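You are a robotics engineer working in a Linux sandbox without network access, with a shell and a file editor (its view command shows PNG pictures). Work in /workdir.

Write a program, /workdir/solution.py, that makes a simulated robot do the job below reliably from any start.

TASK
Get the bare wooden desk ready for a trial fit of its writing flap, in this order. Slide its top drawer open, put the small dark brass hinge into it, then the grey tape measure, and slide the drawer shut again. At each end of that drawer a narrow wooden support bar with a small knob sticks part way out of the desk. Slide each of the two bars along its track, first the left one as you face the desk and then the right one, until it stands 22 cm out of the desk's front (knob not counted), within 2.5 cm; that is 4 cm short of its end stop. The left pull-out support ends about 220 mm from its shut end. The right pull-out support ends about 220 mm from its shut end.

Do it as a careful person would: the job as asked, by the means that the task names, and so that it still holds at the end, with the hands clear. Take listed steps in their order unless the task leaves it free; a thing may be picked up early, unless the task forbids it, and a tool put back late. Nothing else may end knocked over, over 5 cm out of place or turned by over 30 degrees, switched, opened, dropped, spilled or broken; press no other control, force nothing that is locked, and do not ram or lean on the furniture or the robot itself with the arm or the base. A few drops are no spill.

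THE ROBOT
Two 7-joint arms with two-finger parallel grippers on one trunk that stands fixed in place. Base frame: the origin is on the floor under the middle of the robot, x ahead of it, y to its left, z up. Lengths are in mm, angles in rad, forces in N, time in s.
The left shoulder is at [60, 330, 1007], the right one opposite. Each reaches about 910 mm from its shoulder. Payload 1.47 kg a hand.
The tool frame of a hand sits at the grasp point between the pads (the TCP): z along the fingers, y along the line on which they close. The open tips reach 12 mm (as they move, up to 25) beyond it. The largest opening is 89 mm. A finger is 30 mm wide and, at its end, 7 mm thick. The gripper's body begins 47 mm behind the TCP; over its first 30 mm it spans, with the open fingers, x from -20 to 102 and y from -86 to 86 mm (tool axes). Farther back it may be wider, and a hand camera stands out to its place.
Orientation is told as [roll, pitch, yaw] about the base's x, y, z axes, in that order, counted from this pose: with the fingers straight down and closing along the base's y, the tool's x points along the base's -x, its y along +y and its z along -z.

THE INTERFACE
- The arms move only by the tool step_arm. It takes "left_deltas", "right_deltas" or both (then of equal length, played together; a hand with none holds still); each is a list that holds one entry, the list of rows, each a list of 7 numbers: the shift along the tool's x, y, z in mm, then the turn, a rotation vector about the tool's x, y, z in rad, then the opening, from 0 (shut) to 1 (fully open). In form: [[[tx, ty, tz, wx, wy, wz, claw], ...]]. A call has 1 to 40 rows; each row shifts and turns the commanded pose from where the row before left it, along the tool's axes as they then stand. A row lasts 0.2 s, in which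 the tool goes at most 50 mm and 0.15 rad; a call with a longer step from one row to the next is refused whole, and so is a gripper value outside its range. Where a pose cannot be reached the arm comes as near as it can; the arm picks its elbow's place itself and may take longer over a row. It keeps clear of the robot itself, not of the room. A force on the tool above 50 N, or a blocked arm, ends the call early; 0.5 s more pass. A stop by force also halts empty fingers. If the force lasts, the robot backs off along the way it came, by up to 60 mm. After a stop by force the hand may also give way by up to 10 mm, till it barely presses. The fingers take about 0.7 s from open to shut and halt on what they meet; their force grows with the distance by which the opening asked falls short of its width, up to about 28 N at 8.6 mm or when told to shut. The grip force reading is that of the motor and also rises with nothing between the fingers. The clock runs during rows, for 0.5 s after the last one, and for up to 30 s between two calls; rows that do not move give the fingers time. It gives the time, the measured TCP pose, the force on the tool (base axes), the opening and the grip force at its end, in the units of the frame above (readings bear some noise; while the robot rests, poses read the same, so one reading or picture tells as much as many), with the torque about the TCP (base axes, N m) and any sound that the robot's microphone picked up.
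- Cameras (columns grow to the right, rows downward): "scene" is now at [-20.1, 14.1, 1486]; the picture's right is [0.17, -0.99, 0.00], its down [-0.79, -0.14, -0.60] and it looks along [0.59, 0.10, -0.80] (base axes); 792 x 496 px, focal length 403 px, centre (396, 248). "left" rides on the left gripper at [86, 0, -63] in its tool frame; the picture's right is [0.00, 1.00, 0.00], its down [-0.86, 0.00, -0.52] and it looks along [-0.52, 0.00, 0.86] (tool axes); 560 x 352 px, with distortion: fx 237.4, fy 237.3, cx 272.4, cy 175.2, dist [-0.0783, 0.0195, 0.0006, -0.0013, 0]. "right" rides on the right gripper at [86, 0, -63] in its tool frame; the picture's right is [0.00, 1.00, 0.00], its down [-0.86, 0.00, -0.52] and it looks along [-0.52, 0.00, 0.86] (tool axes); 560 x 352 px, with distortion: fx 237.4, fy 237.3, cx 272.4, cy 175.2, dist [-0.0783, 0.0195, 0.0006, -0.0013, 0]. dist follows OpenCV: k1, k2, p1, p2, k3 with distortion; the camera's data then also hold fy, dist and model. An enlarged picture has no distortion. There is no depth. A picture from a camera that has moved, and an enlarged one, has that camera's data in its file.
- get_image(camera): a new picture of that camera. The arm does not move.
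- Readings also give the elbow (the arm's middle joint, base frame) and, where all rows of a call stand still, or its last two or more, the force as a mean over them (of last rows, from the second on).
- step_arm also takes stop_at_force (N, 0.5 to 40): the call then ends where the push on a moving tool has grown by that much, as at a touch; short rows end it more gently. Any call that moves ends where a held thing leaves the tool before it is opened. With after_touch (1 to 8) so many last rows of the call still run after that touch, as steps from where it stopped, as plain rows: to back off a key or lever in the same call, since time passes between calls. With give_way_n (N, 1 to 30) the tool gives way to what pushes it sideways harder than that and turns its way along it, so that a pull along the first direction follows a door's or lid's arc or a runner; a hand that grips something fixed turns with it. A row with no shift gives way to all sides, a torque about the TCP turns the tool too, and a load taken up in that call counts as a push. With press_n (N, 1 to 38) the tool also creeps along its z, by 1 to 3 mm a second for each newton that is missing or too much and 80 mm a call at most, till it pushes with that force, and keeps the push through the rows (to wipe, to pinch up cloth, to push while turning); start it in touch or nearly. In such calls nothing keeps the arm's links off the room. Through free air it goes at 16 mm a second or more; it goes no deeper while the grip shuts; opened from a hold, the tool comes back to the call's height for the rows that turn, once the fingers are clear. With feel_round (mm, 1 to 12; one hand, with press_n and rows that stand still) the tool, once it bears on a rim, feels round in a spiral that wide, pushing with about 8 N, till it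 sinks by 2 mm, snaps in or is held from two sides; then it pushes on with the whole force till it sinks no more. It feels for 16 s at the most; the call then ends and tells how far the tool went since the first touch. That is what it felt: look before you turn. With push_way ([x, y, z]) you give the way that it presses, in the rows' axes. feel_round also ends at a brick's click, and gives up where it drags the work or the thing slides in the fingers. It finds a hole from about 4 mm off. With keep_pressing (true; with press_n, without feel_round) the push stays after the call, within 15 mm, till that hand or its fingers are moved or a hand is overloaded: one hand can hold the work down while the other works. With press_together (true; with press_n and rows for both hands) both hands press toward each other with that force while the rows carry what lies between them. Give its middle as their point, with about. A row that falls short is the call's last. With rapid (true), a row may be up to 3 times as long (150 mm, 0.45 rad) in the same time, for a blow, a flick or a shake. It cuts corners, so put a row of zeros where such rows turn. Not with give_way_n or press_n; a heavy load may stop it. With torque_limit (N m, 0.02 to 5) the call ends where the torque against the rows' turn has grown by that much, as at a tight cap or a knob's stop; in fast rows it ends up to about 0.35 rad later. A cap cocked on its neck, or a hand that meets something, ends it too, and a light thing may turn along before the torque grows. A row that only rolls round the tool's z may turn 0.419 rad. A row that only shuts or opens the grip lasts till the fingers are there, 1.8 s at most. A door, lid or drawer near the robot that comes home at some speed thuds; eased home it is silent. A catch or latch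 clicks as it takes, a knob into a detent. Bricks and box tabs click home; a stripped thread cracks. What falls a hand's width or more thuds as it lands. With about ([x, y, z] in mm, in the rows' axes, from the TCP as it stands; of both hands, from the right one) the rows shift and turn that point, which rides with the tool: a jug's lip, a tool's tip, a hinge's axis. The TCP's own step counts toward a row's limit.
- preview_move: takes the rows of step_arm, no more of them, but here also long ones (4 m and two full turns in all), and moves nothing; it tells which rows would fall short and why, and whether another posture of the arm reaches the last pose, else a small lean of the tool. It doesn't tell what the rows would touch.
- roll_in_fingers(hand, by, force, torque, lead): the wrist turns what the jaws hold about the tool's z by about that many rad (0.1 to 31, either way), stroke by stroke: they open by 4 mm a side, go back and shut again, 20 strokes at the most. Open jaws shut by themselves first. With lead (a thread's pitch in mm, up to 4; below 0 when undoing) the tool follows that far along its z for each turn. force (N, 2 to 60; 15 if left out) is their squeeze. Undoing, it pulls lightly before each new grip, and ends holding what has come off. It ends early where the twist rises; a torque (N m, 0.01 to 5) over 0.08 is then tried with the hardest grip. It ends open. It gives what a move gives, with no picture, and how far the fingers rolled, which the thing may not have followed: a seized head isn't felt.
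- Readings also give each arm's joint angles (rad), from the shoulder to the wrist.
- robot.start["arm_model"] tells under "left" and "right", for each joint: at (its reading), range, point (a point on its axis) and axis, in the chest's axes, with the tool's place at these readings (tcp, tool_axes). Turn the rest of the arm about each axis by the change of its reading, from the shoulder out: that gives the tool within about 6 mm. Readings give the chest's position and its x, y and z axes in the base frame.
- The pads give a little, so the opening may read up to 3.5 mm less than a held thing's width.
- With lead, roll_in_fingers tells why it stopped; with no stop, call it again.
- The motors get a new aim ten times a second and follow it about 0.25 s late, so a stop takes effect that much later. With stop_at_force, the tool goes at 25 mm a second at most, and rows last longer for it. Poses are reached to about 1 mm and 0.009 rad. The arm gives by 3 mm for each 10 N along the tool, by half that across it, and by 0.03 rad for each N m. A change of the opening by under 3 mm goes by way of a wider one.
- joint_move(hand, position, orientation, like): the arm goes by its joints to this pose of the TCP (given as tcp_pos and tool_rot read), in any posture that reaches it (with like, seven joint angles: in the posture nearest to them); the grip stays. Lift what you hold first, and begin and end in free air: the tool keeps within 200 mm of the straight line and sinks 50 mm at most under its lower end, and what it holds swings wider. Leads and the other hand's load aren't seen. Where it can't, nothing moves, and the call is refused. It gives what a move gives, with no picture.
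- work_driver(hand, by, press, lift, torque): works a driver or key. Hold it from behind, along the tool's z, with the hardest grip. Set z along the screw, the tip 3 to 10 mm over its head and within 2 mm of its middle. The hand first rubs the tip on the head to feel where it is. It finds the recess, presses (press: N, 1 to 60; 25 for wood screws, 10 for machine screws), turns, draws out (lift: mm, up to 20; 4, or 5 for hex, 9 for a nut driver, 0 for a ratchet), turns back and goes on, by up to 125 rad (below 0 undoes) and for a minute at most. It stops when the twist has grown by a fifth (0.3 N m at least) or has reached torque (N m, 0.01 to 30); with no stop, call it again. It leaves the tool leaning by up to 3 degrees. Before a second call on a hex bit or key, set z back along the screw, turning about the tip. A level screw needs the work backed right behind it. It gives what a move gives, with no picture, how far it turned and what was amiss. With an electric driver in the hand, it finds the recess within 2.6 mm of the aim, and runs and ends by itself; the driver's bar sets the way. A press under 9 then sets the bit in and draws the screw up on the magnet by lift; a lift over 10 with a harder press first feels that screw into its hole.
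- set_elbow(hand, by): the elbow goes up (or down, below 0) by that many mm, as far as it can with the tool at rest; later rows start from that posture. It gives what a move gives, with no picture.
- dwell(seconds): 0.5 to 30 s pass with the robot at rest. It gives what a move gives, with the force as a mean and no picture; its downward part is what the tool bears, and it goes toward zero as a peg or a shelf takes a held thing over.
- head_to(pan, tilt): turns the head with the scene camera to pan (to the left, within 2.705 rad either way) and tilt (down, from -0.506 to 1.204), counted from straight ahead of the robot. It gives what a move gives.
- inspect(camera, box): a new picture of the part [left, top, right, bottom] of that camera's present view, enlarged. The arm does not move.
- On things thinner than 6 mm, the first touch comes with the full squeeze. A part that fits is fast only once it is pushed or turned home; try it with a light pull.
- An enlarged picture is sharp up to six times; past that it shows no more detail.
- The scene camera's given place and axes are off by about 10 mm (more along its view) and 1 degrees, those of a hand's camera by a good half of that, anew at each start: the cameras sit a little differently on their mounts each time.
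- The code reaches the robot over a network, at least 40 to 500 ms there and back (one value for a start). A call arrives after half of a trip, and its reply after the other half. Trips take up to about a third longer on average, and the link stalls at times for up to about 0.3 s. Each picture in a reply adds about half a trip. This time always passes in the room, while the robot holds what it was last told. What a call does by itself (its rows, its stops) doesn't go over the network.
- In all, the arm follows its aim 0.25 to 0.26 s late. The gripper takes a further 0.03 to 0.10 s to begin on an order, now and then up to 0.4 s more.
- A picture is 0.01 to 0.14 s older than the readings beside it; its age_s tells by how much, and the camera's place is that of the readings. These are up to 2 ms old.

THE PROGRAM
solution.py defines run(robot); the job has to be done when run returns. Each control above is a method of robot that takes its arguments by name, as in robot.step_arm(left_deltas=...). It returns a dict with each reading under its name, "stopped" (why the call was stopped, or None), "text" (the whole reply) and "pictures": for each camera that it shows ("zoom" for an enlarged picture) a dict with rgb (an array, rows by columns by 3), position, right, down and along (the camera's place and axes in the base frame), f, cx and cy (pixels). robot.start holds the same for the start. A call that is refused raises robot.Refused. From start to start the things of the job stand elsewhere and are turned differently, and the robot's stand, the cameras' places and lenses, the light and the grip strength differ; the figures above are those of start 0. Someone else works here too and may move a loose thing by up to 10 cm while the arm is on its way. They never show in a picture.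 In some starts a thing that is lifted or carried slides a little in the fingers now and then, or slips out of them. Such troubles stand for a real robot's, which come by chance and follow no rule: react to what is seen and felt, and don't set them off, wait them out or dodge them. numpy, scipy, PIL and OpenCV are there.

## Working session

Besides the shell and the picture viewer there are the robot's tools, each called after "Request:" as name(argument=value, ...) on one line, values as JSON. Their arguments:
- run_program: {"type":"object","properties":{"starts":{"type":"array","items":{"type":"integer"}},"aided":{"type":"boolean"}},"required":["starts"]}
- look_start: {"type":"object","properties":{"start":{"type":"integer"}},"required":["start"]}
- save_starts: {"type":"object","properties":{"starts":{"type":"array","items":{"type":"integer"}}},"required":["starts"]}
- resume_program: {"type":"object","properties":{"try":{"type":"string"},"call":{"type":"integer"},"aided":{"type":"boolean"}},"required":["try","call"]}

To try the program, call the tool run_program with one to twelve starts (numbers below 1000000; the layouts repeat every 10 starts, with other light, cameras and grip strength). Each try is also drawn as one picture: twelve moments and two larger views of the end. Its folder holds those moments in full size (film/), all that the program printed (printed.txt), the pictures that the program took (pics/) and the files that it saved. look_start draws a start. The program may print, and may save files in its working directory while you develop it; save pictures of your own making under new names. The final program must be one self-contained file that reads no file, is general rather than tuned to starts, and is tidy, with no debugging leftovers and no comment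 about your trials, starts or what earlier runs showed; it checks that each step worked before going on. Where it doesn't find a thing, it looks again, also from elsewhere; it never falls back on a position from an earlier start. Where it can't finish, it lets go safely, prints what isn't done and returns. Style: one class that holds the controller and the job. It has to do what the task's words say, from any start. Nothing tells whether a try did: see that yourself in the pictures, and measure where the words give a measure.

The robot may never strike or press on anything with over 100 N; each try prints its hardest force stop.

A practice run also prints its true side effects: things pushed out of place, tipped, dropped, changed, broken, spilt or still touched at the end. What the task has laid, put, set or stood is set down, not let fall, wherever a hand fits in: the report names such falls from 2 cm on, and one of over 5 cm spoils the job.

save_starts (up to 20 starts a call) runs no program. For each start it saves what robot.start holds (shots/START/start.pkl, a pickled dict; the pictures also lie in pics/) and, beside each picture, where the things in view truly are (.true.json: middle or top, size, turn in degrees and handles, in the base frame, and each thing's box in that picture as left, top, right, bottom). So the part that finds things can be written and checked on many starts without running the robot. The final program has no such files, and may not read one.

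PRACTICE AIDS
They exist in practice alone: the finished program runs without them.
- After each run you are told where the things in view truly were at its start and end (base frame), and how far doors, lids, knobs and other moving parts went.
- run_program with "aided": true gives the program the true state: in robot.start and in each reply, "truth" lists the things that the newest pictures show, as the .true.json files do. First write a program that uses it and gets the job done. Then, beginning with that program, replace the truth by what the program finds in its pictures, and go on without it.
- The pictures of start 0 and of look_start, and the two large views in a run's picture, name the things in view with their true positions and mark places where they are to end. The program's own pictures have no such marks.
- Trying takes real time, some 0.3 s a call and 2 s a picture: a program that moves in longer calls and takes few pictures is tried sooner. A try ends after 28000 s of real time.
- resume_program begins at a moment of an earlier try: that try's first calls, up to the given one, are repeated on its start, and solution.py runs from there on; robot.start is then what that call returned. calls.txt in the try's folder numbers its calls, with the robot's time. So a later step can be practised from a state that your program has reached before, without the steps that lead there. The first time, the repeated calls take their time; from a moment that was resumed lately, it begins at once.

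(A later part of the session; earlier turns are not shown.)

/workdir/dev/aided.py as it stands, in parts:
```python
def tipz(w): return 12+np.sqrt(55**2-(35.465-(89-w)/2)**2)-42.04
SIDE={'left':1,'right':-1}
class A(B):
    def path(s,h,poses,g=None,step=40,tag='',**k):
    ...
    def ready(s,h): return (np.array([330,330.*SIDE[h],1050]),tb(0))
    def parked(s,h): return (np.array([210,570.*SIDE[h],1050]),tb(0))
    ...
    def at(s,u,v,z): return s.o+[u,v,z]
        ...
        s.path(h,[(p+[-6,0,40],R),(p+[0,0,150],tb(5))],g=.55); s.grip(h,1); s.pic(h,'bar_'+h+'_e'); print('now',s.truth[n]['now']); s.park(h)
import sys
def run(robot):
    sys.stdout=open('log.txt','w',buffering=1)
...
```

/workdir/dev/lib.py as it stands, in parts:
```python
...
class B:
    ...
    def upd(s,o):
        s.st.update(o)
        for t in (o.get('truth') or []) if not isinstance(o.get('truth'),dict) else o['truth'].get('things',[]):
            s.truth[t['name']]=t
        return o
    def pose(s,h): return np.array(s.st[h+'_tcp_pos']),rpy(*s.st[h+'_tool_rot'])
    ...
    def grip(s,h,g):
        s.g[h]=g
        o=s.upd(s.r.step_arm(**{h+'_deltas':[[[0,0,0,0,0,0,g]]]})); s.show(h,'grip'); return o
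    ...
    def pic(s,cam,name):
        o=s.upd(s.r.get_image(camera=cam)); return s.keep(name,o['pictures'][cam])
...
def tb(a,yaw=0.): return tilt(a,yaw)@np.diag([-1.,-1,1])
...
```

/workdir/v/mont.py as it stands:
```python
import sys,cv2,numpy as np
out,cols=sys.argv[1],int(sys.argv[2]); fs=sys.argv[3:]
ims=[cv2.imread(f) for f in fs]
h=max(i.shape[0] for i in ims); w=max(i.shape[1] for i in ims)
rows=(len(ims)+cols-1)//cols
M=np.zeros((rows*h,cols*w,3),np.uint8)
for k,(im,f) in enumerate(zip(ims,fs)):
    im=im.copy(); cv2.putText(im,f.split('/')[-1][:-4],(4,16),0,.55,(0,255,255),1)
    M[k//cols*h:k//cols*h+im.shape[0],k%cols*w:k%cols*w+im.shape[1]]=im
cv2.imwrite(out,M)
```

Request:
run_program(starts=[20,21,22,23,24,25,26,27,28,29], aided=true)

```text
start 20: the program ran to its end; ended at 171 s after 114 calls; force stops 0; side effects: none; picture: runs/008_start20/film.png
truly, at the start (base frame, mm): top desk drawer middle [811.0, 212.0, 670.0], slid to 0.0 (shut 0.0, open 300.0); brass hinge middle [721.0, 302.0, 762.0], turned 180.0 degrees; tape measure middle [730.0, 212.0, 793.0], turned 180.0 degrees; left pull-out support middle [749.0, 600.0, 686.0], slid to 100.0 (shut 0.0, open 260.0); right pull-out support middle [749.0, -176.0, 686.0], slid to 100.0 (shut 0.0, open 260.0); dusty shelf board middle [745.0, 12.0, 764.0], turned -89.0 degrees; steel parts dish middle [745.0, 462.0, 781.0], turned 180.0 degrees
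truly, at the end (base frame, mm): top desk drawer middle [811.0, 212.0, 670.0], slid to 0.0 (shut 0.0, open 300.0); left pull-out support middle [630.0, 600.0, 686.0], slid to 219.3 (shut 0.0, open 260.0); right pull-out support middle [629.0, -176.0, 686.0], slid to 219.8 (shut 0.0, open 260.0)
truly, parts that move: top desk drawer slides from 0 (shut) to 300 (open) mm: 0 at the start, 0 to 201.9 on the way, 0 at the end; left pull-out support slides from 0 (shut) to 260 (open) mm: 100 at the start, 99.7 to 219.3 on the way, 219.3 at the end; right pull-out support slides from 0 (shut) to 260 (open) mm: 100 at the start, 99.7 to 219.8 on the way, 219.8 at the end; second desk drawer slides from 0 (shut) to 300 (open) mm: 0 at the start, 0 to 0 on the way, 0 at the end; third desk drawer slides from 0 (shut) to 300 (open) mm: 0 at the start, 0 to 0 on the way, 0 at the end

start 21: the program ran to its end; ended at 164 s after 115 calls; force stops 0; side effects: none; picture: runs/008_start21/film.png
truly, at the start (base frame, mm): top desk drawer middle [883.0, 150.0, 670.0], slid to 0.0 (shut 0.0, open 300.0); brass hinge middle [793.0, 240.0, 762.0], turned 180.0 degrees; tape measure middle [802.0, 150.0, 793.0], turned 180.0 degrees; left pull-out support middle [821.0, 538.0, 686.0], slid to 100.0 (shut 0.0, open 260.0); right pull-out support middle [821.0, -238.0, 686.0], slid to 100.0 (shut 0.0, open 260.0)
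truly, at the end (base frame, mm): top desk drawer middle [883.0, 150.0, 670.0], slid to 0.0 (shut 0.0, open 300.0); left pull-out support middle [701.0, 538.0, 686.0], slid to 219.7 (shut 0.0, open 260.0); right pull-out support middle [701.0, -238.0, 686.0], slid to 219.5 (shut 0.0, open 260.0)
truly, parts that move: top desk drawer slides from 0 (shut) to 300 (open) mm: 0 at the start, 0 to 203.1 on the way, 0 at the end; left pull-out support slides from 0 (shut) to 260 (open) mm: 100 at the start, 99.7 to 219.7 on the way, 219.7 at the end; right pull-out support slides from 0 (shut) to 260 (open) mm: 100 at the start, 99.9 to 219.5 on the way, 219.5 at the end; second desk drawer slides from 0 (shut) to 300 (open) mm: 0 at the start, 0 to 0 on the way, 0 at the end; third desk drawer slides from 0 (shut) to 300 (open) mm: 0 at the start, 0 to 0 on the way, 0 at the end

start 22: the program ran to its end; ended at 162 s after 115 calls; force stops 0; side effects: none; picture: runs/008_start22/film.png
truly, at the start (base frame, mm): top desk drawer middle [861.0, 64.0, 670.0], slid to 0.0 (shut 0.0, open 300.0); brass hinge middle [771.0, 154.0, 762.0], turned 180.0 degrees; tape measure middle [780.0, 64.0, 793.0], turned 180.0 degrees; left pull-out support middle [799.0, 452.0, 686.0], slid to 100.0 (shut 0.0, open 260.0); right pull-out support middle [799.0, -324.0, 686.0], slid to 100.0 (shut 0.0, open 260.0); dusty shelf board middle [795.0, -136.0, 764.0], turned -89.0 degrees
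truly, at the end (base frame, mm): top desk drawer middle [861.0, 64.0, 670.0], slid to 0.1 (shut 0.0, open 300.0); left pull-out support middle [679.0, 452.0, 686.0], slid to 219.6 (shut 0.0, open 260.0); right pull-out support middle [680.0, -324.0, 686.0], slid to 218.9 (shut 0.0, open 260.0)
truly, parts that move: top desk drawer slides from 0 (shut) to 300 (open) mm: 0 at the start, 0 to 203.5 on the way, 0.1 at the end; left pull-out support slides from 0 (shut) to 260 (open) mm: 100 at the start, 100 to 219.6 on the way, 219.6 at the end; right pull-out support slides from 0 (shut) to 260 (open) mm: 100 at the start, 100 to 218.9 on the way, 218.9 at the end; second desk drawer slides from 0 (shut) to 300 (open) mm: 0 at the start, 0 to 0 on the way, 0 at the end; third desk drawer slides from 0 (shut) to 300 (open) mm: 0 at the start, 0 to 0 on the way, 0 at the end

start 23: the program ran to its end; ended at 159 s after 114 calls; force stops 0; side effects: none; picture: runs/008_start23/film.png
truly, at the start (base frame, mm): top desk drawer middle [761.0, -8.0, 670.0], slid to 0.0 (shut 0.0, open 300.0); brass hinge middle [671.0, 82.0, 762.0], turned 180.0 degrees; tape measure middle [680.0, -8.0, 793.0], turned 180.0 degrees; left pull-out support middle [699.0, 380.0, 686.0], slid to 100.0 (shut 0.0, open 260.0); right pull-out support middle [699.0, -396.0, 686.0], slid to 100.0 (shut 0.0, open 260.0); dusty shelf board middle [695.0, -208.0, 764.0], turned -89.0 degrees; steel parts dish middle [695.0, 242.0, 781.0], turned 180.0 degrees
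truly, at the end (base frame, mm): top desk drawer middle [761.0, -8.0, 670.0], slid to 0.0 (shut 0.0, open 300.0); left pull-out support middle [580.0, 380.0, 686.0], slid to 219.0 (shut 0.0, open 260.0); right pull-out support middle [580.0, -396.0, 686.0], slid to 218.7 (shut 0.0, open 260.0)
truly, parts that move: top desk drawer slides from 0 (shut) to 300 (open) mm: 0 at the start, 0 to 201.6 on the way, 0 at the end; left pull-out support slides from 0 (shut) to 260 (open) mm: 100 at the start, 100 to 219 on the way, 219 at the end; right pull-out support slides from 0 (shut) to 260 (open) mm: 100 at the start, 100 to 218.7 on the way, 218.7 at the end; second desk drawer slides from 0 (shut) to 300 (open) mm: 0 at the start, 0 to 0 on the way, 0 at the end; third desk drawer slides from 0 (shut) to 300 (open) mm: 0 at the start, 0 to 0 on the way, 0 at the end

start 24: the program ran to its end; ended at 153 s after 117 calls; force stops 0; side effects: none; picture: runs/008_start24/film.png
truly, at the start (base frame, mm): top desk drawer middle [861.0, -84.0, 670.0], slid to 0.0 (shut 0.0, open 300.0); brass hinge middle [771.0, 6.0, 762.0], turned 180.0 degrees; tape measure middle [780.0, -84.0, 793.0], turned 180.0 degrees; left pull-out support middle [799.0, 304.0, 686.0], slid to 100.0 (shut 0.0, open 260.0); right pull-out support middle [799.0, -472.0, 686.0], slid to 100.0 (shut 0.0, open 260.0); steel parts dish middle [795.0, 166.0, 781.0], turned 180.0 degrees
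truly, at the end (base frame, mm): top desk drawer middle [861.0, -84.0, 670.0], slid to 0.0 (shut 0.0, open 300.0); left pull-out support middle [680.0, 304.0, 686.0], slid to 218.6 (shut 0.0, open 260.0); right pull-out support middle [679.0, -472.0, 686.0], slid to 219.1 (shut 0.0, open 260.0)
truly, parts that move: top desk drawer slides from 0 (shut) to 300 (open) mm: 0 at the start, 0 to 202.1 on the way, 0 at the end; left pull-out support slides from 0 (shut) to 260 (open) mm: 100 at the start, 99.9 to 218.6 on the way, 218.6 at the end; right pull-out support slides from 0 (shut) to 260 (open) mm: 100 at the start, 100 to 219.1 on the way, 219.1 at the end; second desk drawer slides from 0 (shut) to 300 (open) mm: 0 at the start, 0 to 0 on the way, 0 at the end; third desk drawer slides from 0 (shut) to 300 (open) mm: 0 at the start, 0 to 0 on the way, 0 at the end

start 25: the program ran to its end; ended at 174 s after 114 calls; force stops 0; side effects: none; picture: runs/008_start25/film.png
truly, at the start (base frame, mm): top desk drawer middle [861.0, 299.0, 670.0], slid to 0.0 (shut 0.0, open 300.0); brass hinge middle [771.0, 389.0, 762.0], turned 180.0 degrees; tape measure middle [780.0, 299.0, 793.0], turned 180.0 degrees; left pull-out support middle [799.0, 687.0, 686.0], slid to 100.0 (shut 0.0, open 260.0); right pull-out support middle [799.0, -89.0, 686.0], slid to 100.0 (shut 0.0, open 260.0); steel parts dish middle [795.0, 549.0, 781.0], turned 180.0 degrees; dusty shelf board middle [795.0, 99.0, 764.0], turned -89.0 degrees
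truly, at the end (base frame, mm): top desk drawer middle [861.0, 299.0, 670.0], slid to 0.0 (shut 0.0, open 300.0); left pull-out support middle [679.0, 687.0, 686.0], slid to 219.6 (shut 0.0, open 260.0); right pull-out support middle [680.0, -89.0, 686.0], slid to 218.9 (shut 0.0, open 260.0)
truly, parts that move: top desk drawer slides from 0 (shut) to 300 (open) mm: 0 at the start, 0 to 202.9 on the way, 0 at the end; left pull-out support slides from 0 (shut) to 260 (open) mm: 100 at the start, 99.9 to 219.6 on the way, 219.6 at the end; right pull-out support slides from 0 (shut) to 260 (open) mm: 100 at the start, 100 to 218.9 on the way, 218.9 at the end; second desk drawer slides from 0 (shut) to 300 (open) mm: 0 at the start, 0 to 0 on the way, 0 at the end; third desk drawer slides from 0 (shut) to 300 (open) mm: 0 at the start, 0 to 0 on the way, 0 at the end

start 26: the program ran to its end; ended at 272 s after 165 calls; force stops 0; side effects: none; picture: runs/008_start26/film.png
truly, at the start (base frame, mm): top desk drawer middle [911.0, 222.0, 670.0], slid to 0.0 (shut 0.0, open 300.0); brass hinge middle [820.0, 312.0, 762.0], turned 180.0 degrees; tape measure middle [830.0, 222.0, 793.0], turned -180.0 degrees; left pull-out support middle [849.0, 610.0, 686.0], slid to 100.0 (shut 0.0, open 260.0); right pull-out support middle [849.0, -166.0, 686.0], slid to 100.0 (shut 0.0, open 260.0)
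truly, at the end (base frame, mm): top desk drawer middle [911.0, 222.0, 670.0], slid to 0.0 (shut 0.0, open 300.0); brass hinge middle [905.0, 364.0, 762.0], turned 101.0 degrees; left pull-out support middle [729.0, 610.0, 686.0], slid to 219.8 (shut 0.0, open 260.0); right pull-out support middle [730.0, -166.0, 686.0], slid to 219.1 (shut 0.0, open 260.0)
truly, parts that move: top desk drawer slides from 0 (shut) to 300 (open) mm: 0 at the start, 0 to 202.3 on the way, 0 at the end; left pull-out support slides from 0 (shut) to 260 (open) mm: 100 at the start, 99.9 to 219.8 on the way, 219.8 at the end; right pull-out support slides from 0 (shut) to 260 (open) mm: 100 at the start, 99.9 to 219.1 on the way, 219.1 at the end; second desk drawer slides from 0 (shut) to 300 (open) mm: 0 at the start, 0 to 0 on the way, 0 at the end; third desk drawer slides from 0 (shut) to 300 (open) mm: 0 at the start, 0 to 0 on the way, 0 at the end

start 27: the program ran to its end; ended at 214 s after 162 calls; force stops 0; side effects: none; picture: runs/008_start27/film.png
truly, at the start (base frame, mm): top desk drawer middle [861.0, -69.0, 670.0], slid to 0.0 (shut 0.0, open 300.0); brass hinge middle [771.0, 21.0, 762.0], turned 180.0 degrees; tape measure middle [780.0, -69.0, 793.0], turned 180.0 degrees; left pull-out support middle [799.0, 319.0, 686.0], slid to 100.0 (shut 0.0, open 260.0); right pull-out support middle [799.0, -457.0, 686.0], slid to 100.0 (shut 0.0, open 260.0); dusty shelf board middle [795.0, -269.0, 764.0], turned -89.0 degrees
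truly, at the end (base frame, mm): top desk drawer middle [861.0, -69.0, 670.0], slid to 0.0 (shut 0.0, open 300.0); brass hinge middle [828.0, -20.0, 762.0], turned -127.0 degrees; left pull-out support middle [680.0, 319.0, 686.0], slid to 219.0 (shut 0.0, open 260.0); right pull-out support middle [680.0, -457.0, 686.0], slid to 219.0 (shut 0.0, open 260.0)
truly, parts that move: top desk drawer slides from 0 (shut) to 300 (open) mm: 0 at the start, 0 to 202.6 on the way, 0 at the end; left pull-out support slides from 0 (shut) to 260 (open) mm: 100 at the start, 99.7 to 219 on the way, 219 at the end; right pull-out support slides from 0 (shut) to 260 (open) mm: 100 at the start, 100 to 219 on the way, 219 at the end; second desk drawer slides from 0 (shut) to 300 (open) mm: 0 at the start, 0 to 0 on the way, 0 at the end; third desk drawer slides from 0 (shut) to 300 (open) mm: 0 at the start, 0 to 0 on the way, 0 at the end

start 28: the program ran to its end; ended at 228 s after 153 calls; force stops 1, the hardest at 50 N; side effects: none; picture: runs/008_start28/film.png
truly, at the start (base frame, mm): top desk drawer middle [826.0, 100.0, 670.0], slid to 0.0 (shut 0.0, open 300.0); brass hinge middle [735.0, 190.0, 762.0], turned 180.0 degrees; tape measure middle [745.0, 100.0, 793.0], turned -180.0 degrees; left pull-out support middle [764.0, 488.0, 686.0], slid to 100.0 (shut 0.0, open 260.0); right pull-out support middle [764.0, -288.0, 686.0], slid to 100.0 (shut 0.0, open 260.0); steel parts dish middle [760.0, 350.0, 781.0], turned 180.0 degrees; dusty shelf board middle [760.0, -100.0, 764.0], turned -89.0 degrees
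truly, at the end (base frame, mm): top desk drawer middle [826.0, 100.0, 670.0], slid to 0.0 (shut 0.0, open 300.0); left pull-out support middle [644.0, 488.0, 686.0], slid to 219.8 (shut 0.0, open 260.0); right pull-out support middle [645.0, -288.0, 686.0], slid to 218.8 (shut 0.0, open 260.0)
truly, parts that move: top desk drawer slides from 0 (shut) to 300 (open) mm: 0 at the start, 0 to 203 on the way, 0 at the end; left pull-out support slides from 0 (shut) to 260 (open) mm: 100 at the start, 100 to 219.8 on the way, 219.8 at the end; right pull-out support slides from 0 (shut) to 260 (open) mm: 100 at the start, 100 to 218.8 on the way, 218.8 at the end; second desk drawer slides from 0 (shut) to 300 (open) mm: 0 at the start, 0 to 0 on the way, 0 at the end; third desk drawer slides from 0 (shut) to 300 (open) mm: 0 at the start, 0 to 0 on the way, 0 at the end

start 29: the program ran to its end; ended at 169 s after 116 calls; force stops 0; side effects: none; picture: runs/008_start29/film.png
truly, at the start (base frame, mm): top desk drawer middle [911.0, 298.0, 670.0], slid to 0.0 (shut 0.0, open 300.0); brass hinge middle [821.0, 388.0, 762.0], turned 180.0 degrees; tape measure middle [830.0, 298.0, 793.0], turned 180.0 degrees; left pull-out support middle [849.0, 686.0, 686.0], slid to 100.0 (shut 0.0, open 260.0); right pull-out support middle [849.0, -90.0, 686.0], slid to 100.0 (shut 0.0, open 260.0); steel parts dish middle [845.0, 548.0, 781.0], turned 180.0 degrees
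truly, at the end (base frame, mm): top desk drawer middle [911.0, 298.0, 670.0], slid to 0.0 (shut 0.0, open 300.0); left pull-out support middle [732.0, 686.0, 686.0], slid to 217.3 (shut 0.0, open 260.0); right pull-out support middle [729.0, -90.0, 686.0], slid to 219.3 (shut 0.0, open 260.0)
truly, parts that move: top desk drawer slides from 0 (shut) to 300 (open) mm: 0 at the start, 0 to 201 on the way, 0 at the end; left pull-out support slides from 0 (shut) to 260 (open) mm: 100 at the start, 100 to 217.3 on the way, 217.3 at the end; right pull-out support slides from 0 (shut) to 260 (open) mm: 100 at the start, 100 to 219.3 on the way, 219.3 at the end; second desk drawer slides from 0 (shut) to 300 (open) mm: 0 at the start, 0 to 0 on the way, 0 at the end; third desk drawer slides from 0 (shut) to 300 (open) mm: 0 at the start, 0 to 0 on the way, 0 at the end
```

```bash
cd /workdir/runs; for s in 26 27 28; do echo == $s; grep -E "^    (brass|tape)|tilt|LOST|^grip|STOP|stopped" 008_start$s/log.txt | sed -E 's/ q \[[^]]*\]//; s/stop None//' | cut -c1-200 | awk '/^    /{k=$1 $2 $3 $4 $5 $6; if(k==p) next; p=k} {print}' | grep -v "^touch\|^down\|^home" | head -24 | cut -c1-170; done; grep -c thud 008*/log.txt
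```

```text
== 26
grip left t 28.9 [707.7, 12.2, 693.3] [0.006, 0.784, -3.14] F [1.8, -2.0, -0.7] w 32.3 28.0 
grip left t 34.1 [502.7, 12.6, 692.8] [0.0, 0.789, -3.134] F [0.0, -0.6, -0.1] w 61.7 0.0 
    brass hinge [820.0, 312.0, 762.0] 180.0 0 t 42.9
tilt 20 left
    brass hinge [905.0, 364.0, 762.0] 101.0 0 t 55.1
grip left t 62.2 [851.1, 327.3, 792.4] [0.003, 0.346, 2.583] F [0.2, -0.8, 0.8] w 0.2 22.4 
LOST time: 68.4
head pan, tilt: [0.3, 0.85]
tilt 40 left
grip left t 99.3 [803.7, 356.6, 897.5] [0.061, 0.604, 1.992] F [-0.2, 0.3, 0.0] w 0.0 22.0 
LOST time: 105.8
head pan, tilt: [0.3, 0.85]
tilt 40 left
grip left t 135.8 [803.3, 356.3, 903.6] [0.063, 0.606, 1.995] F [0.5, 0.6, -0.1] w 0.1 22.9 
LOST time: 142.3
head pan, tilt: [0.3, 0.85]
    tape measure [830.0, 222.0, 793.0] -180.0 1 t 150.1
tilt 20 left
grip left t 166.9 [828.8, 221.5, 804.2] [0.005, 0.352, -3.136] F [0.6, -0.6, 0.6] w 32.2 27.9 
    tape measure [829.0, 222.0, 828.0] 180.0 0 t 169.1
    tape measure [643.0, 222.0, 686.0] 179.0 0 t 173.6
grip left t 177.9 [640.4, 222.5, 686.9] [0.004, 0.349, -3.136] F [0.5, -0.5, -0.2] w 52.2 0.0 
    tape measure [642.0, 223.0, 676.0] -180.0 1 t 180.2
grip left t 201.1 [506.1, 12.0, 693.0] [0.0, 0.786, -3.138] F [1.0, -0.9, 0.1] w 32.1 27.9 
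== 27
grip left t 24.5 [657.1, 140.6, 693.3] [-0.003, 0.787, 3.14] F [-2.2, 0.2, 0.3] w 32.5 27.8 
grip left t 29.1 [452.6, 139.7, 694.2] [-0.004, 0.782, -3.138] F [0.2, -0.3, -0.1] w 61.6 0.0 
    brass hinge [771.0, 21.0, 762.0] 180.0 0 t 35.6
tilt 30 left
    brass hinge [828.0, -20.0, 762.0] -127.0 0 t 44.3
grip left t 50.1 [795.4, 8.8, 795.1] [0.005, 0.524, -2.761] F [0.8, -0.5, 0.2] w 0.2 21.4 
LOST time: 54.8
head pan, tilt: [-0.101, 0.85]
tilt 40 right
grip right t 74.9 [828.7, -18.0, 797.2] [0.0, 0.707, -2.22] F [0.1, 0.7, -0.6] w 0.1 22.9 
LOST time: 80.0
head pan, tilt: [-0.101, 0.85]
tilt 40 right
grip right t 104.2 [829.7, -17.8, 797.8] [0.0, 0.705, -2.215] F [-0.4, 0.1, 0.9] w 0.0 16.2 
LOST time: 109.6
head pan, tilt: [-0.101, 0.85]
    tape measure [784.0, -72.0, 793.0] 178.0 1 t 119.0
tilt 20 right
grip right t 130.0 [781.2, -72.2, 805.1] [-0.002, 0.349, 3.112] F [-0.9, -0.1, -0.4] w 32.1 27.6 
    tape measure [782.0, -73.0, 829.0] 177.0 0 t 131.3
    tape measure [594.0, -69.0, 686.0] 180.0 1 t 135.0
grip right t 139.1 [591.1, -68.9, 686.3] [0.003, 0.354, -3.142] F [-0.7, 0.4, 0.6] w 51.6 0.0 
    tape measure [594.0, -69.0, 676.0] 180.0 1 t 141.1
grip left t 158.0 [454.8, 140.9, 693.4] [0.0, 0.785, -3.136] F [-1.1, 2.3, 0.8] w 32.6 27.6 
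== 28
grip right t 25.6 [622.8, -110.0, 693.3] [-0.007, 0.785, 3.135] F [-0.6, 0.1, -0.3] w 32.5 27.9 
grip right t 30.9 [419.8, -110.0, 693.6] [0.001, 0.787, 3.135] F [0.7, -0.3, -0.4] w 61.3 0.2 
    brass hinge [735.0, 190.0, 762.0] 180.0 0 t 38.0
tilt 10 left
grip left t 54.2 [747.2, 189.2, 785.3] [0.0, 0.174, 3.142] F [0.3, 0.1, 2.6] w 50.0 27.5 
    brass hinge [736.0, 190.0, 797.0] -180.0 0 t 55.9
carry ->[541.0, 210.0, 677.3] left t 60.1 [539.3, 210.4, 681.4] [-0.002, 0.171, -3.142] F [0.6, -0.1, 0.1] w 0.0 22.1 stop stopped in row 15 (left hand): the held thing l
    brass hinge [529.0, 219.0, 645.0] 176.0 0 t 60.1
LOST time: 60.1
head pan, tilt: [0.157, 0.85]
stopped in row 15 (left hand): the held thing left the tool; the commanded pose is now the measured one
tilt 10 left
grip left t 82.3 [540.0, 218.2, 777.8] [0.007, 0.179, 3.072] F [0.2, 0.2, 1.0] w 0.0 22.9 
    brass hinge [529.0, 218.0, 645.0] 176.0 0 t 86.5
LOST time: 86.5
head pan, tilt: [0.157, 0.85]
tilt 10 left
grip left t 108.1 [542.9, 216.8, 777.4] [0.005, 0.175, 3.07] F [-0.5, 0.1, -1.4] w 0.0 22.3 
carry ->[541.0, 210.0, 669.4] left t 112.7 [541.9, 211.5, 672.7] [-0.004, 0.173, -3.136] F [0.3, 0.3, 1.5] w 0.0 22.7 stop stopped in row 7 (left hand): the force on the 
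    brass hinge [530.0, 218.0, 645.0] 176.0 0 t 112.7
LOST time: 112.7
head pan, tilt: [0.157, 0.85]
stopped in row 7 (left hand): the force on the tool passed its limit at 50 N (the readings are from after the stop); the commanded pose is now the measured one
    tape measure [745.0, 100.0, 793.0] -180.0 1 t 119.7
008_start20/log.txt:0
008_start21/log.txt:0
008_start22/log.txt:0
008_start23/log.txt:1
008_start24/log.txt:1
008_start25/log.txt:0
008_start26/log.txt:0
008_start27/log.txt:0
008_start28/log.txt:0
008_start29/log.txt:0
```

```bash
cd /workdir/runs; for s in 26 27; do echo == $s; grep -A12 -m1 "^tilt" 008_start$s/log.txt | sed -E 's/ q \[[^]]*\]//; s/stop None//' | cut -c1-130 | head -8; done; grep -B3 thud 008_start2[34]/log.txt | cut -c1-150; cd 008_start26; python3 -c "
import cv2
for s in (26,27):
    cv2.imwrite(f'/workdir/v/s{s}.png',cv2.resize(cv2.imread(f'../008_start{s}/h1_scz.png'),(560,352),interpolation=cv2.INTER_AREA))
"; python3 ../../v/mont.py ../../v/b.png 3 h0_c.png ../../v/s26.png knob_b.png ../008_start27/h1_c.png ../../v/s27.png ../008_start27/knob_a.png
```

```text
== 26
tilt 20 left
 ->[830.7, 312.0, 893.4] left t 50.8 [828.0, 312.5, 894.4] [0.0, 0.344, 3.14] F [-0.9, -0.5, 0.8] w 88.8 0.1 
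    brass hinge [820.0, 312.0, 762.0] 180.0 0 t 50.8
 ->[830.7, 312.0, 858.4] left t 52.5 [831.9, 311.3, 861.1] [-0.004, 0.36, 3.138] F [-0.1, -0.4, 1.8] w 88.8 0.6 
    brass hinge [820.0, 312.0, 762.0] 180.0 0 t 52.5
 ->[830.7, 312.0, 798.4] left t 55.1 [829.7, 310.5, 793.3] [0.005, 0.34, -3.136] F [-1.2, 0.1, 0.3] w 65.6 0.0 
    brass hinge [905.0, 364.0, 762.0] 101.0 0 t 55.1
 ->[907.0, 353.5, 791.4] left t 57.6 [854.7, 326.0, 792.8] [0.004, 0.345, 2.676] F [-0.6, -0.5, 0.6] w 65.6 0.0 
== 27
tilt 30 left
 ->[777.5, 21.0, 894.4] left t 41.2 [777.4, 19.7, 895.7] [0.003, 0.518, -3.135] F [0.4, 0.2, 1.4] w 88.9 0.0 
    brass hinge [771.0, 21.0, 762.0] 180.0 0 t 41.2
 ->[777.5, 21.0, 859.4] left t 43.0 [780.9, 22.0, 859.0] [0.0, 0.529, 3.138] F [0.2, 0.4, -0.7] w 88.9 0.1 
    brass hinge [771.0, 21.0, 762.0] 180.0 0 t 43.0
 ->[777.5, 21.0, 799.4] left t 44.3 [776.2, 20.3, 798.7] [-0.003, 0.527, 3.136] F [-0.2, -0.2, -0.3] w 65.8 0.0 
    brass hinge [828.0, -20.0, 762.0] -127.0 0 t 44.3
 ->[831.9, -14.8, 792.4] left t 45.9 [797.2, 7.9, 798.1] [0.001, 0.522, -2.796] F [-1.1, 1.1, 2.5] w 65.8 0.0 
008_start23/log.txt-grip left t 103.4 [356.0, 201.7, 692.9] [0.0, 0.786, -3.133] F [0.5, 2.3, -0.2] w 32.3 24.1 q [2.543, -0.665, -2.199, 2.89, -2.571
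008_start23/log.txt-push ->[550.5, 201.8, 691.8] left t 106.5 [548.5, 201.7, 692.6] [-0.021, 0.78, 3.124] F [-3.1, 3.6, 3.6] w 32.3 23.5 q [2.496, -0.
008_start23/log.txt-home ->[566.5, 201.8, 691.8] left t 110.1 [556.5, 201.7, 692.4] [-0.019, 0.782, 3.128] F [-2.6, 4.1, 3.3] w 32.3 23.8 q [2.505, -0
008_start23/log.txt:   TEXT ['heard: thud']
--
008_start24/log.txt-grip left t 100.1 [455.2, 126.0, 693.1] [0.007, 0.787, -3.136] F [-2.6, -2.1, 2.8] w 32.1 27.5 q [-0.084, 0.606, 0.628, 2.489, -2.
008_start24/log.txt-push ->[648.8, 125.6, 692.4] left t 103.4 [647.5, 125.7, 693.1] [0.0, 0.782, 3.137] F [-3.8, -0.2, 3.0] w 32.1 27.7 q [-0.112, 0.8
008_start24/log.txt-home ->[664.8, 125.6, 692.4] left t 107.0 [657.5, 125.7, 693.1] [0.0, 0.78, 3.14] F [-1.6, -1.2, 1.8] w 32.1 27.9 q [-0.108, 0.904
008_start24/log.txt:   TEXT ['heard: thud']
```

View /workdir/v/b.png

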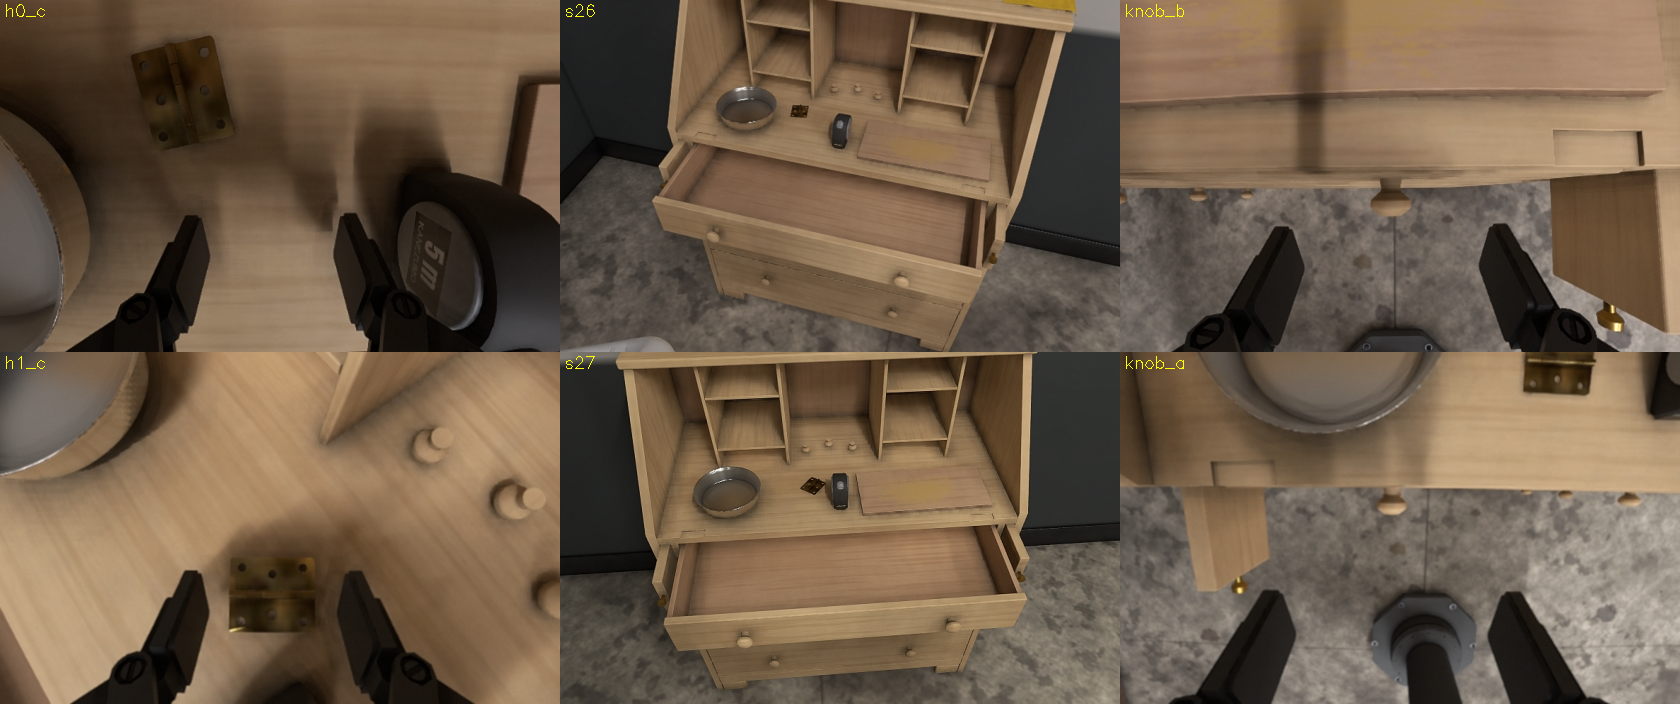

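```bash
cd /workdir; cat > dev/e6.py <<'E'
import sys
def run(robot):
    sys.stdout=open('log.txt','w',buffering=1)
    s=A(robot); h='left'
    m=np.array(s.truth['top desk drawer']['handles']).mean(0); s.o=np.array([m[0]+20,m[1],0])
    for k in SIDE:
        p,R=s.pose(k); s.path(k,[(np.array([340,SIDE[k]*max(SIDE[k]*p[1],200),1050]),R)])
        s.upd(robot.joint_move(hand=k,position=s.parked(k)[0].tolist(),orientation=[0,0,np.pi],like=[-.5,-.78,-.33,2.4,-.23,1.5,-.7]))
    def centre(name='tmp'):
        s.pic(h,name); t=s.truth['brass hinge']; c=np.array(t['centre']); y=np.radians(t['yaw'])
        return c-10*np.array([np.cos(y),np.sin(y),0]),t['yaw'],t
    def grasp(c,yaw,a,up=0,w=66,wc=50):
        R=tb(a,yaw); p=c-R@[-15+6*min(1,15/a),0,tipz(wc)]; p[2]=760+up-(R@[-15,0,tipz(w)])[2]; return p,R
    def pick(c,yaw,a,w,wc,name):
        s.path(h,[grasp(c,yaw,a,30),grasp(c,yaw,a,8,w,wc)],g=w/89); s.path(h,[grasp(c,yaw,a,-6,w,wc)],step=2,stop_at_force=3)
        p,R=s.pose(h); R=tb(a,yaw); rise=(tipz(wc)-tipz(w))*np.cos(np.radians(a))-1
        s.path(h,[(p+[0,0,rise],R)],g=(wc+4)/89); s.grip(h,0); w1=s.st[h+'_grip_width']; p,_=s.pose(h)
        s.path(h,[(p+[0,0,30],R)],step=12); s.path(h,[(p+[-40,0,30],R),(p+[0,0,30],R)],step=30)
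        c2,y2,t=centre(name); print('RESULT',name,'tilt',a,'grip',w1,s.st[h+'_grip_width'],t['centre'],t['yaw'],t['tilt'],t['foot_top_z'])
        return p,R
    def put(p,R):
        s.path(h,[(p+[0,0,8],R)],step=15); s.path(h,[(p+[0,0,-6],R)],step=2,stop_at_force=3); s.grip(h,66/89); s.path(h,[(p+[0,0,40],R)])
    s.path(h,[s.ready(h),(s.at(70,90,900),tb(10)),(s.at(92,90,820),tb(10))],g=.7)
    home=s.at(80,95,760)
    for k,(a,hy) in enumerate(((15,90),(35,90),(50,90),(40,70),(40,55),(40,20),(15,45),(50,0))):
        c,y,t=centre(); y=(y+90)%180-90
        ty=(y+45)%90-45
        s.path(h,[grasp(c,ty,5,60)])
        p,R=pick(c,ty,5,66,50,'re%d'%k)
        c2,y2,t=centre(); d=(hy-y2+90)%180-90
        s.path(h,[(p+[0,0,70],R),(grasp(home,ty+d,5,70)[0],tb(5,ty+d))])
        if abs(ty+d)>40:
            q=grasp(home,ty+d,5,0)[0]; q[2]=p[2]
        else: q=grasp(home,ty+d,5,0)[0]; q[2]=p[2]
        put(q,tb(5,ty+d)); s.path(h,[(q+[0,0,80],tb(5,ty+d))])
        c,y,t=centre(); print('RESULT set',t['centre'],t['yaw'])
        s.path(h,[grasp(c,0,a,70)])
        p,R=pick(c,0,a,68,44 if hy>80 else 50 if hy<10 else 52,'try%d'%k); put(p,R)
        c,y,t=centre('after%d'%k); print('RESULT after',t['centre'],t['yaw'],t['tilt'],t['size'])
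    for a in (15,50):
        c,y,t=centre(); s.path(h,[grasp(c,0,a,70,0,0),grasp(c,0,a,12,0,0)],g=0); s.path(h,[grasp(c,0,a,-3,0,0)],step=2,stop_at_force=4)
        p,R=s.pose(h); R=tb(a); print('RESULT top',(p+R@[-15,0,tipz(0)])[2])
        d=-25 if a==15 else -20
        s.path(h,[(p+[0,0,-1.5],R),(p+[d,-10,-1.5],R)],step=8,tag='RESULT drag'); s.path(h,[(p+[d,-10,60],R)],g=0); c2,y,t=centre('drag%d'%a); print('RESULT moved',c2-c,y)
E
python3 - <<'E'
a=open('/workdir/dev/aided.py').read(); a=a[:a.index('import sys\ndef run')]
open('/workdir/solution.py','w').write(open('/workdir/dev/lib.py').read()+a+open('/workdir/dev/e6.py').read())
E
```

```text
(no output)
```

Request:
run_program(starts=[20], aided=true)

```text
start 20: the program ran to its end; ended at 350 s after 257 calls; force stops 0; side effects: none; picture: runs/009_start20/film.png
truly, at the start (base frame, mm): top desk drawer middle [811.0, 212.0, 670.0], slid to 0.0 (shut 0.0, open 300.0); brass hinge middle [721.0, 302.0, 762.0], turned 180.0 degrees; tape measure middle [730.0, 212.0, 793.0], turned 180.0 degrees; left pull-out support middle [749.0, 600.0, 686.0], slid to 100.0 (shut 0.0, open 260.0); right pull-out support middle [749.0, -176.0, 686.0], slid to 100.0 (shut 0.0, open 260.0); dusty shelf board middle [745.0, 12.0, 764.0], turned -89.0 degrees; steel parts dish middle [745.0, 462.0, 781.0], turned 180.0 degrees
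truly, at the end (base frame, mm): top desk drawer middle [811.0, 212.0, 670.0], slid to 0.0 (shut 0.0, open 300.0); brass hinge middle [680.0, 283.0, 762.0], turned 83.0 degrees; tape measure middle [732.0, 207.0, 793.0], turned -180.0 degrees; left pull-out support middle [749.0, 600.0, 686.0], slid to 100.0 (shut 0.0, open 260.0); right pull-out support middle [749.0, -176.0, 686.0], slid to 100.0 (shut 0.0, open 260.0); steel parts dish middle [745.0, 462.0, 781.0], turned 180.0 degrees; small wooden knob middle [919.0, 281.0, 770.0], turned 180.0 degrees; dusty shelf board middle [745.0, 12.0, 764.0], turned -89.0 degrees; small wooden knob middle [919.0, 161.0, 770.0], turned 180.0 degrees; small wooden knob middle [939.0, 221.0, 770.0], turned 180.0 degrees; second desk drawer middle [809.0, 212.0, 525.0], slid to 0.0 (shut 0.0, open 300.0); stripped maple desk middle [860.0, 212.0, 530.0], turned -90.0 degrees; dyed sample board middle [960.0, 482.0, 1067.0], turned -87.0 degrees
truly, parts that move: top desk drawer slides from 0 (shut) to 300 (open) mm: 0 at the start, 0 to 0 on the way, 0 at the end; left pull-out support slides from 0 (shut) to 260 (open) mm: 100 at the start, 100 to 100 on the way, 100 at the end; right pull-out support slides from 0 (shut) to 260 (open) mm: 100 at the start, 100 to 100 on the way, 100 at the end; second desk drawer slides from 0 (shut) to 300 (open) mm: 0 at the start, 0 to 0 on the way, 0 at the end; third desk drawer slides from 0 (shut) to 300 (open) mm: 0 at the start, 0 to 0 on the way, 0 at the end
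```

```bash
cd /workdir/runs/009_start20; grep RESULT log.txt | cut -c1-150; python3 ../../v/mont.py ../../v/b.png 3 try[0-7].png drag50.png
```

```text
RESULT re0 tilt 5 grip 49.9 49.9 [720.0, 304.0, 793.0] -180.0 1 [790.0, 795.0]
RESULT set [718.0, 316.0, 762.0] 90.0
RESULT try0 tilt 15 grip 42.6 42.6 [718.0, 315.0, 793.0] 91.0 2 [791.0, 796.0]
RESULT after [717.0, 316.0, 762.0] 91.0 0 [24.0, 50.0, 5.0]
RESULT re1 tilt 5 grip 43.1 43.1 [717.0, 316.0, 793.0] 90.0 1 [790.0, 796.0]
RESULT set [718.0, 316.0, 762.0] 91.0
RESULT try1 tilt 35 grip 42.8 42.8 [717.0, 315.0, 792.0] 91.0 1 [789.0, 795.0]
RESULT after [717.0, 315.0, 762.0] 91.0 0 [24.0, 50.0, 5.0]
RESULT re2 tilt 5 grip 0.0 0.0 [719.0, 325.0, 762.0] 92.0 0 [760.0, 765.0]
RESULT set [721.0, 346.0, 762.0] 88.0
RESULT try2 tilt 50 grip 42.8 42.8 [722.0, 348.0, 795.0] 88.0 2 [792.0, 798.0]
RESULT after [722.0, 345.0, 762.0] 88.0 0 [24.0, 50.0, 5.0]
RESULT re3 tilt 5 grip 42.9 42.9 [722.0, 346.0, 791.0] 88.0 1 [788.0, 794.0]
RESULT set [723.0, 320.0, 762.0] 66.0
RESULT try3 tilt 40 grip 44.6 0.0 [723.0, 315.0, 762.0] 73.0 0 [760.0, 765.0]
RESULT after [723.0, 312.0, 762.0] 74.0 0 [24.0, 50.0, 5.0]
RESULT re4 tilt 5 grip 12.7 0.0 [723.0, 311.0, 762.0] 75.0 0 [760.0, 765.0]
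RESULT set [722.0, 309.0, 762.0] 75.0
RESULT try4 tilt 40 grip 44.4 0.0 [723.0, 303.0, 762.0] 78.0 0 [760.0, 765.0]
RESULT after [724.0, 300.0, 762.0] 79.0 0 [24.0, 50.0, 5.0]
RESULT re5 tilt 5 grip 0.0 0.0 [724.0, 300.0, 762.0] 79.0 0 [760.0, 765.0]
RESULT set [719.0, 298.0, 762.0] 80.0
RESULT try5 tilt 40 grip 44.0 44.0 [720.0, 299.0, 793.0] 80.0 1 [790.0, 796.0]
RESULT after [719.0, 299.0, 762.0] 80.0 0 [24.0, 50.0, 5.0]
RESULT re6 tilt 5 grip 0.0 0.0 [719.0, 299.0, 762.0] 81.0 0 [760.0, 765.0]
RESULT set [714.0, 293.0, 762.0] 82.0
RESULT try6 tilt 15 grip 0.0 0.0 [714.0, 293.0, 762.0] 82.0 0 [760.0, 765.0]
RESULT after [714.0, 294.0, 762.0] 82.0 0 [24.0, 50.0, 5.0]
RESULT re7 tilt 5 grip 0.0 0.0 [714.0, 294.0, 762.0] 82.0 0 [760.0, 765.0]
RESULT set [712.0, 294.0, 762.0] 82.0
RESULT try7 tilt 50 grip 43.5 43.5 [713.0, 292.0, 794.0] 82.0 1 [791.0, 797.0]
RESULT after [712.0, 294.0, 762.0] 83.0 0 [24.0, 50.0, 5.0]
RESULT top 764.9299235138325
RESULT drag ->[689.1, 272.9, 790.7] left t 340.7 [688.2, 273.7, 791.8] [0.001, 0.256, -3.14] F [0.8, 0.1, 2.3] w 0.0 20.7 q [0.599, 0.705, -0.562, 1.7
RESULT moved [-21.8265912   -7.01975744   0.        ] 84.0
RESULT top 764.6456309019345
RESULT drag ->[658.9, 267.0, 790.2] left t 348.6 [657.0, 266.2, 789.8] [-0.002, 0.875, -3.141] F [0.0, -0.8, 1.2] w 0.0 21.8 q [-0.166, 0.709, 0.443, 
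RESULT moved [-10.1734088   -3.98024256   0.        ] 83.0
```

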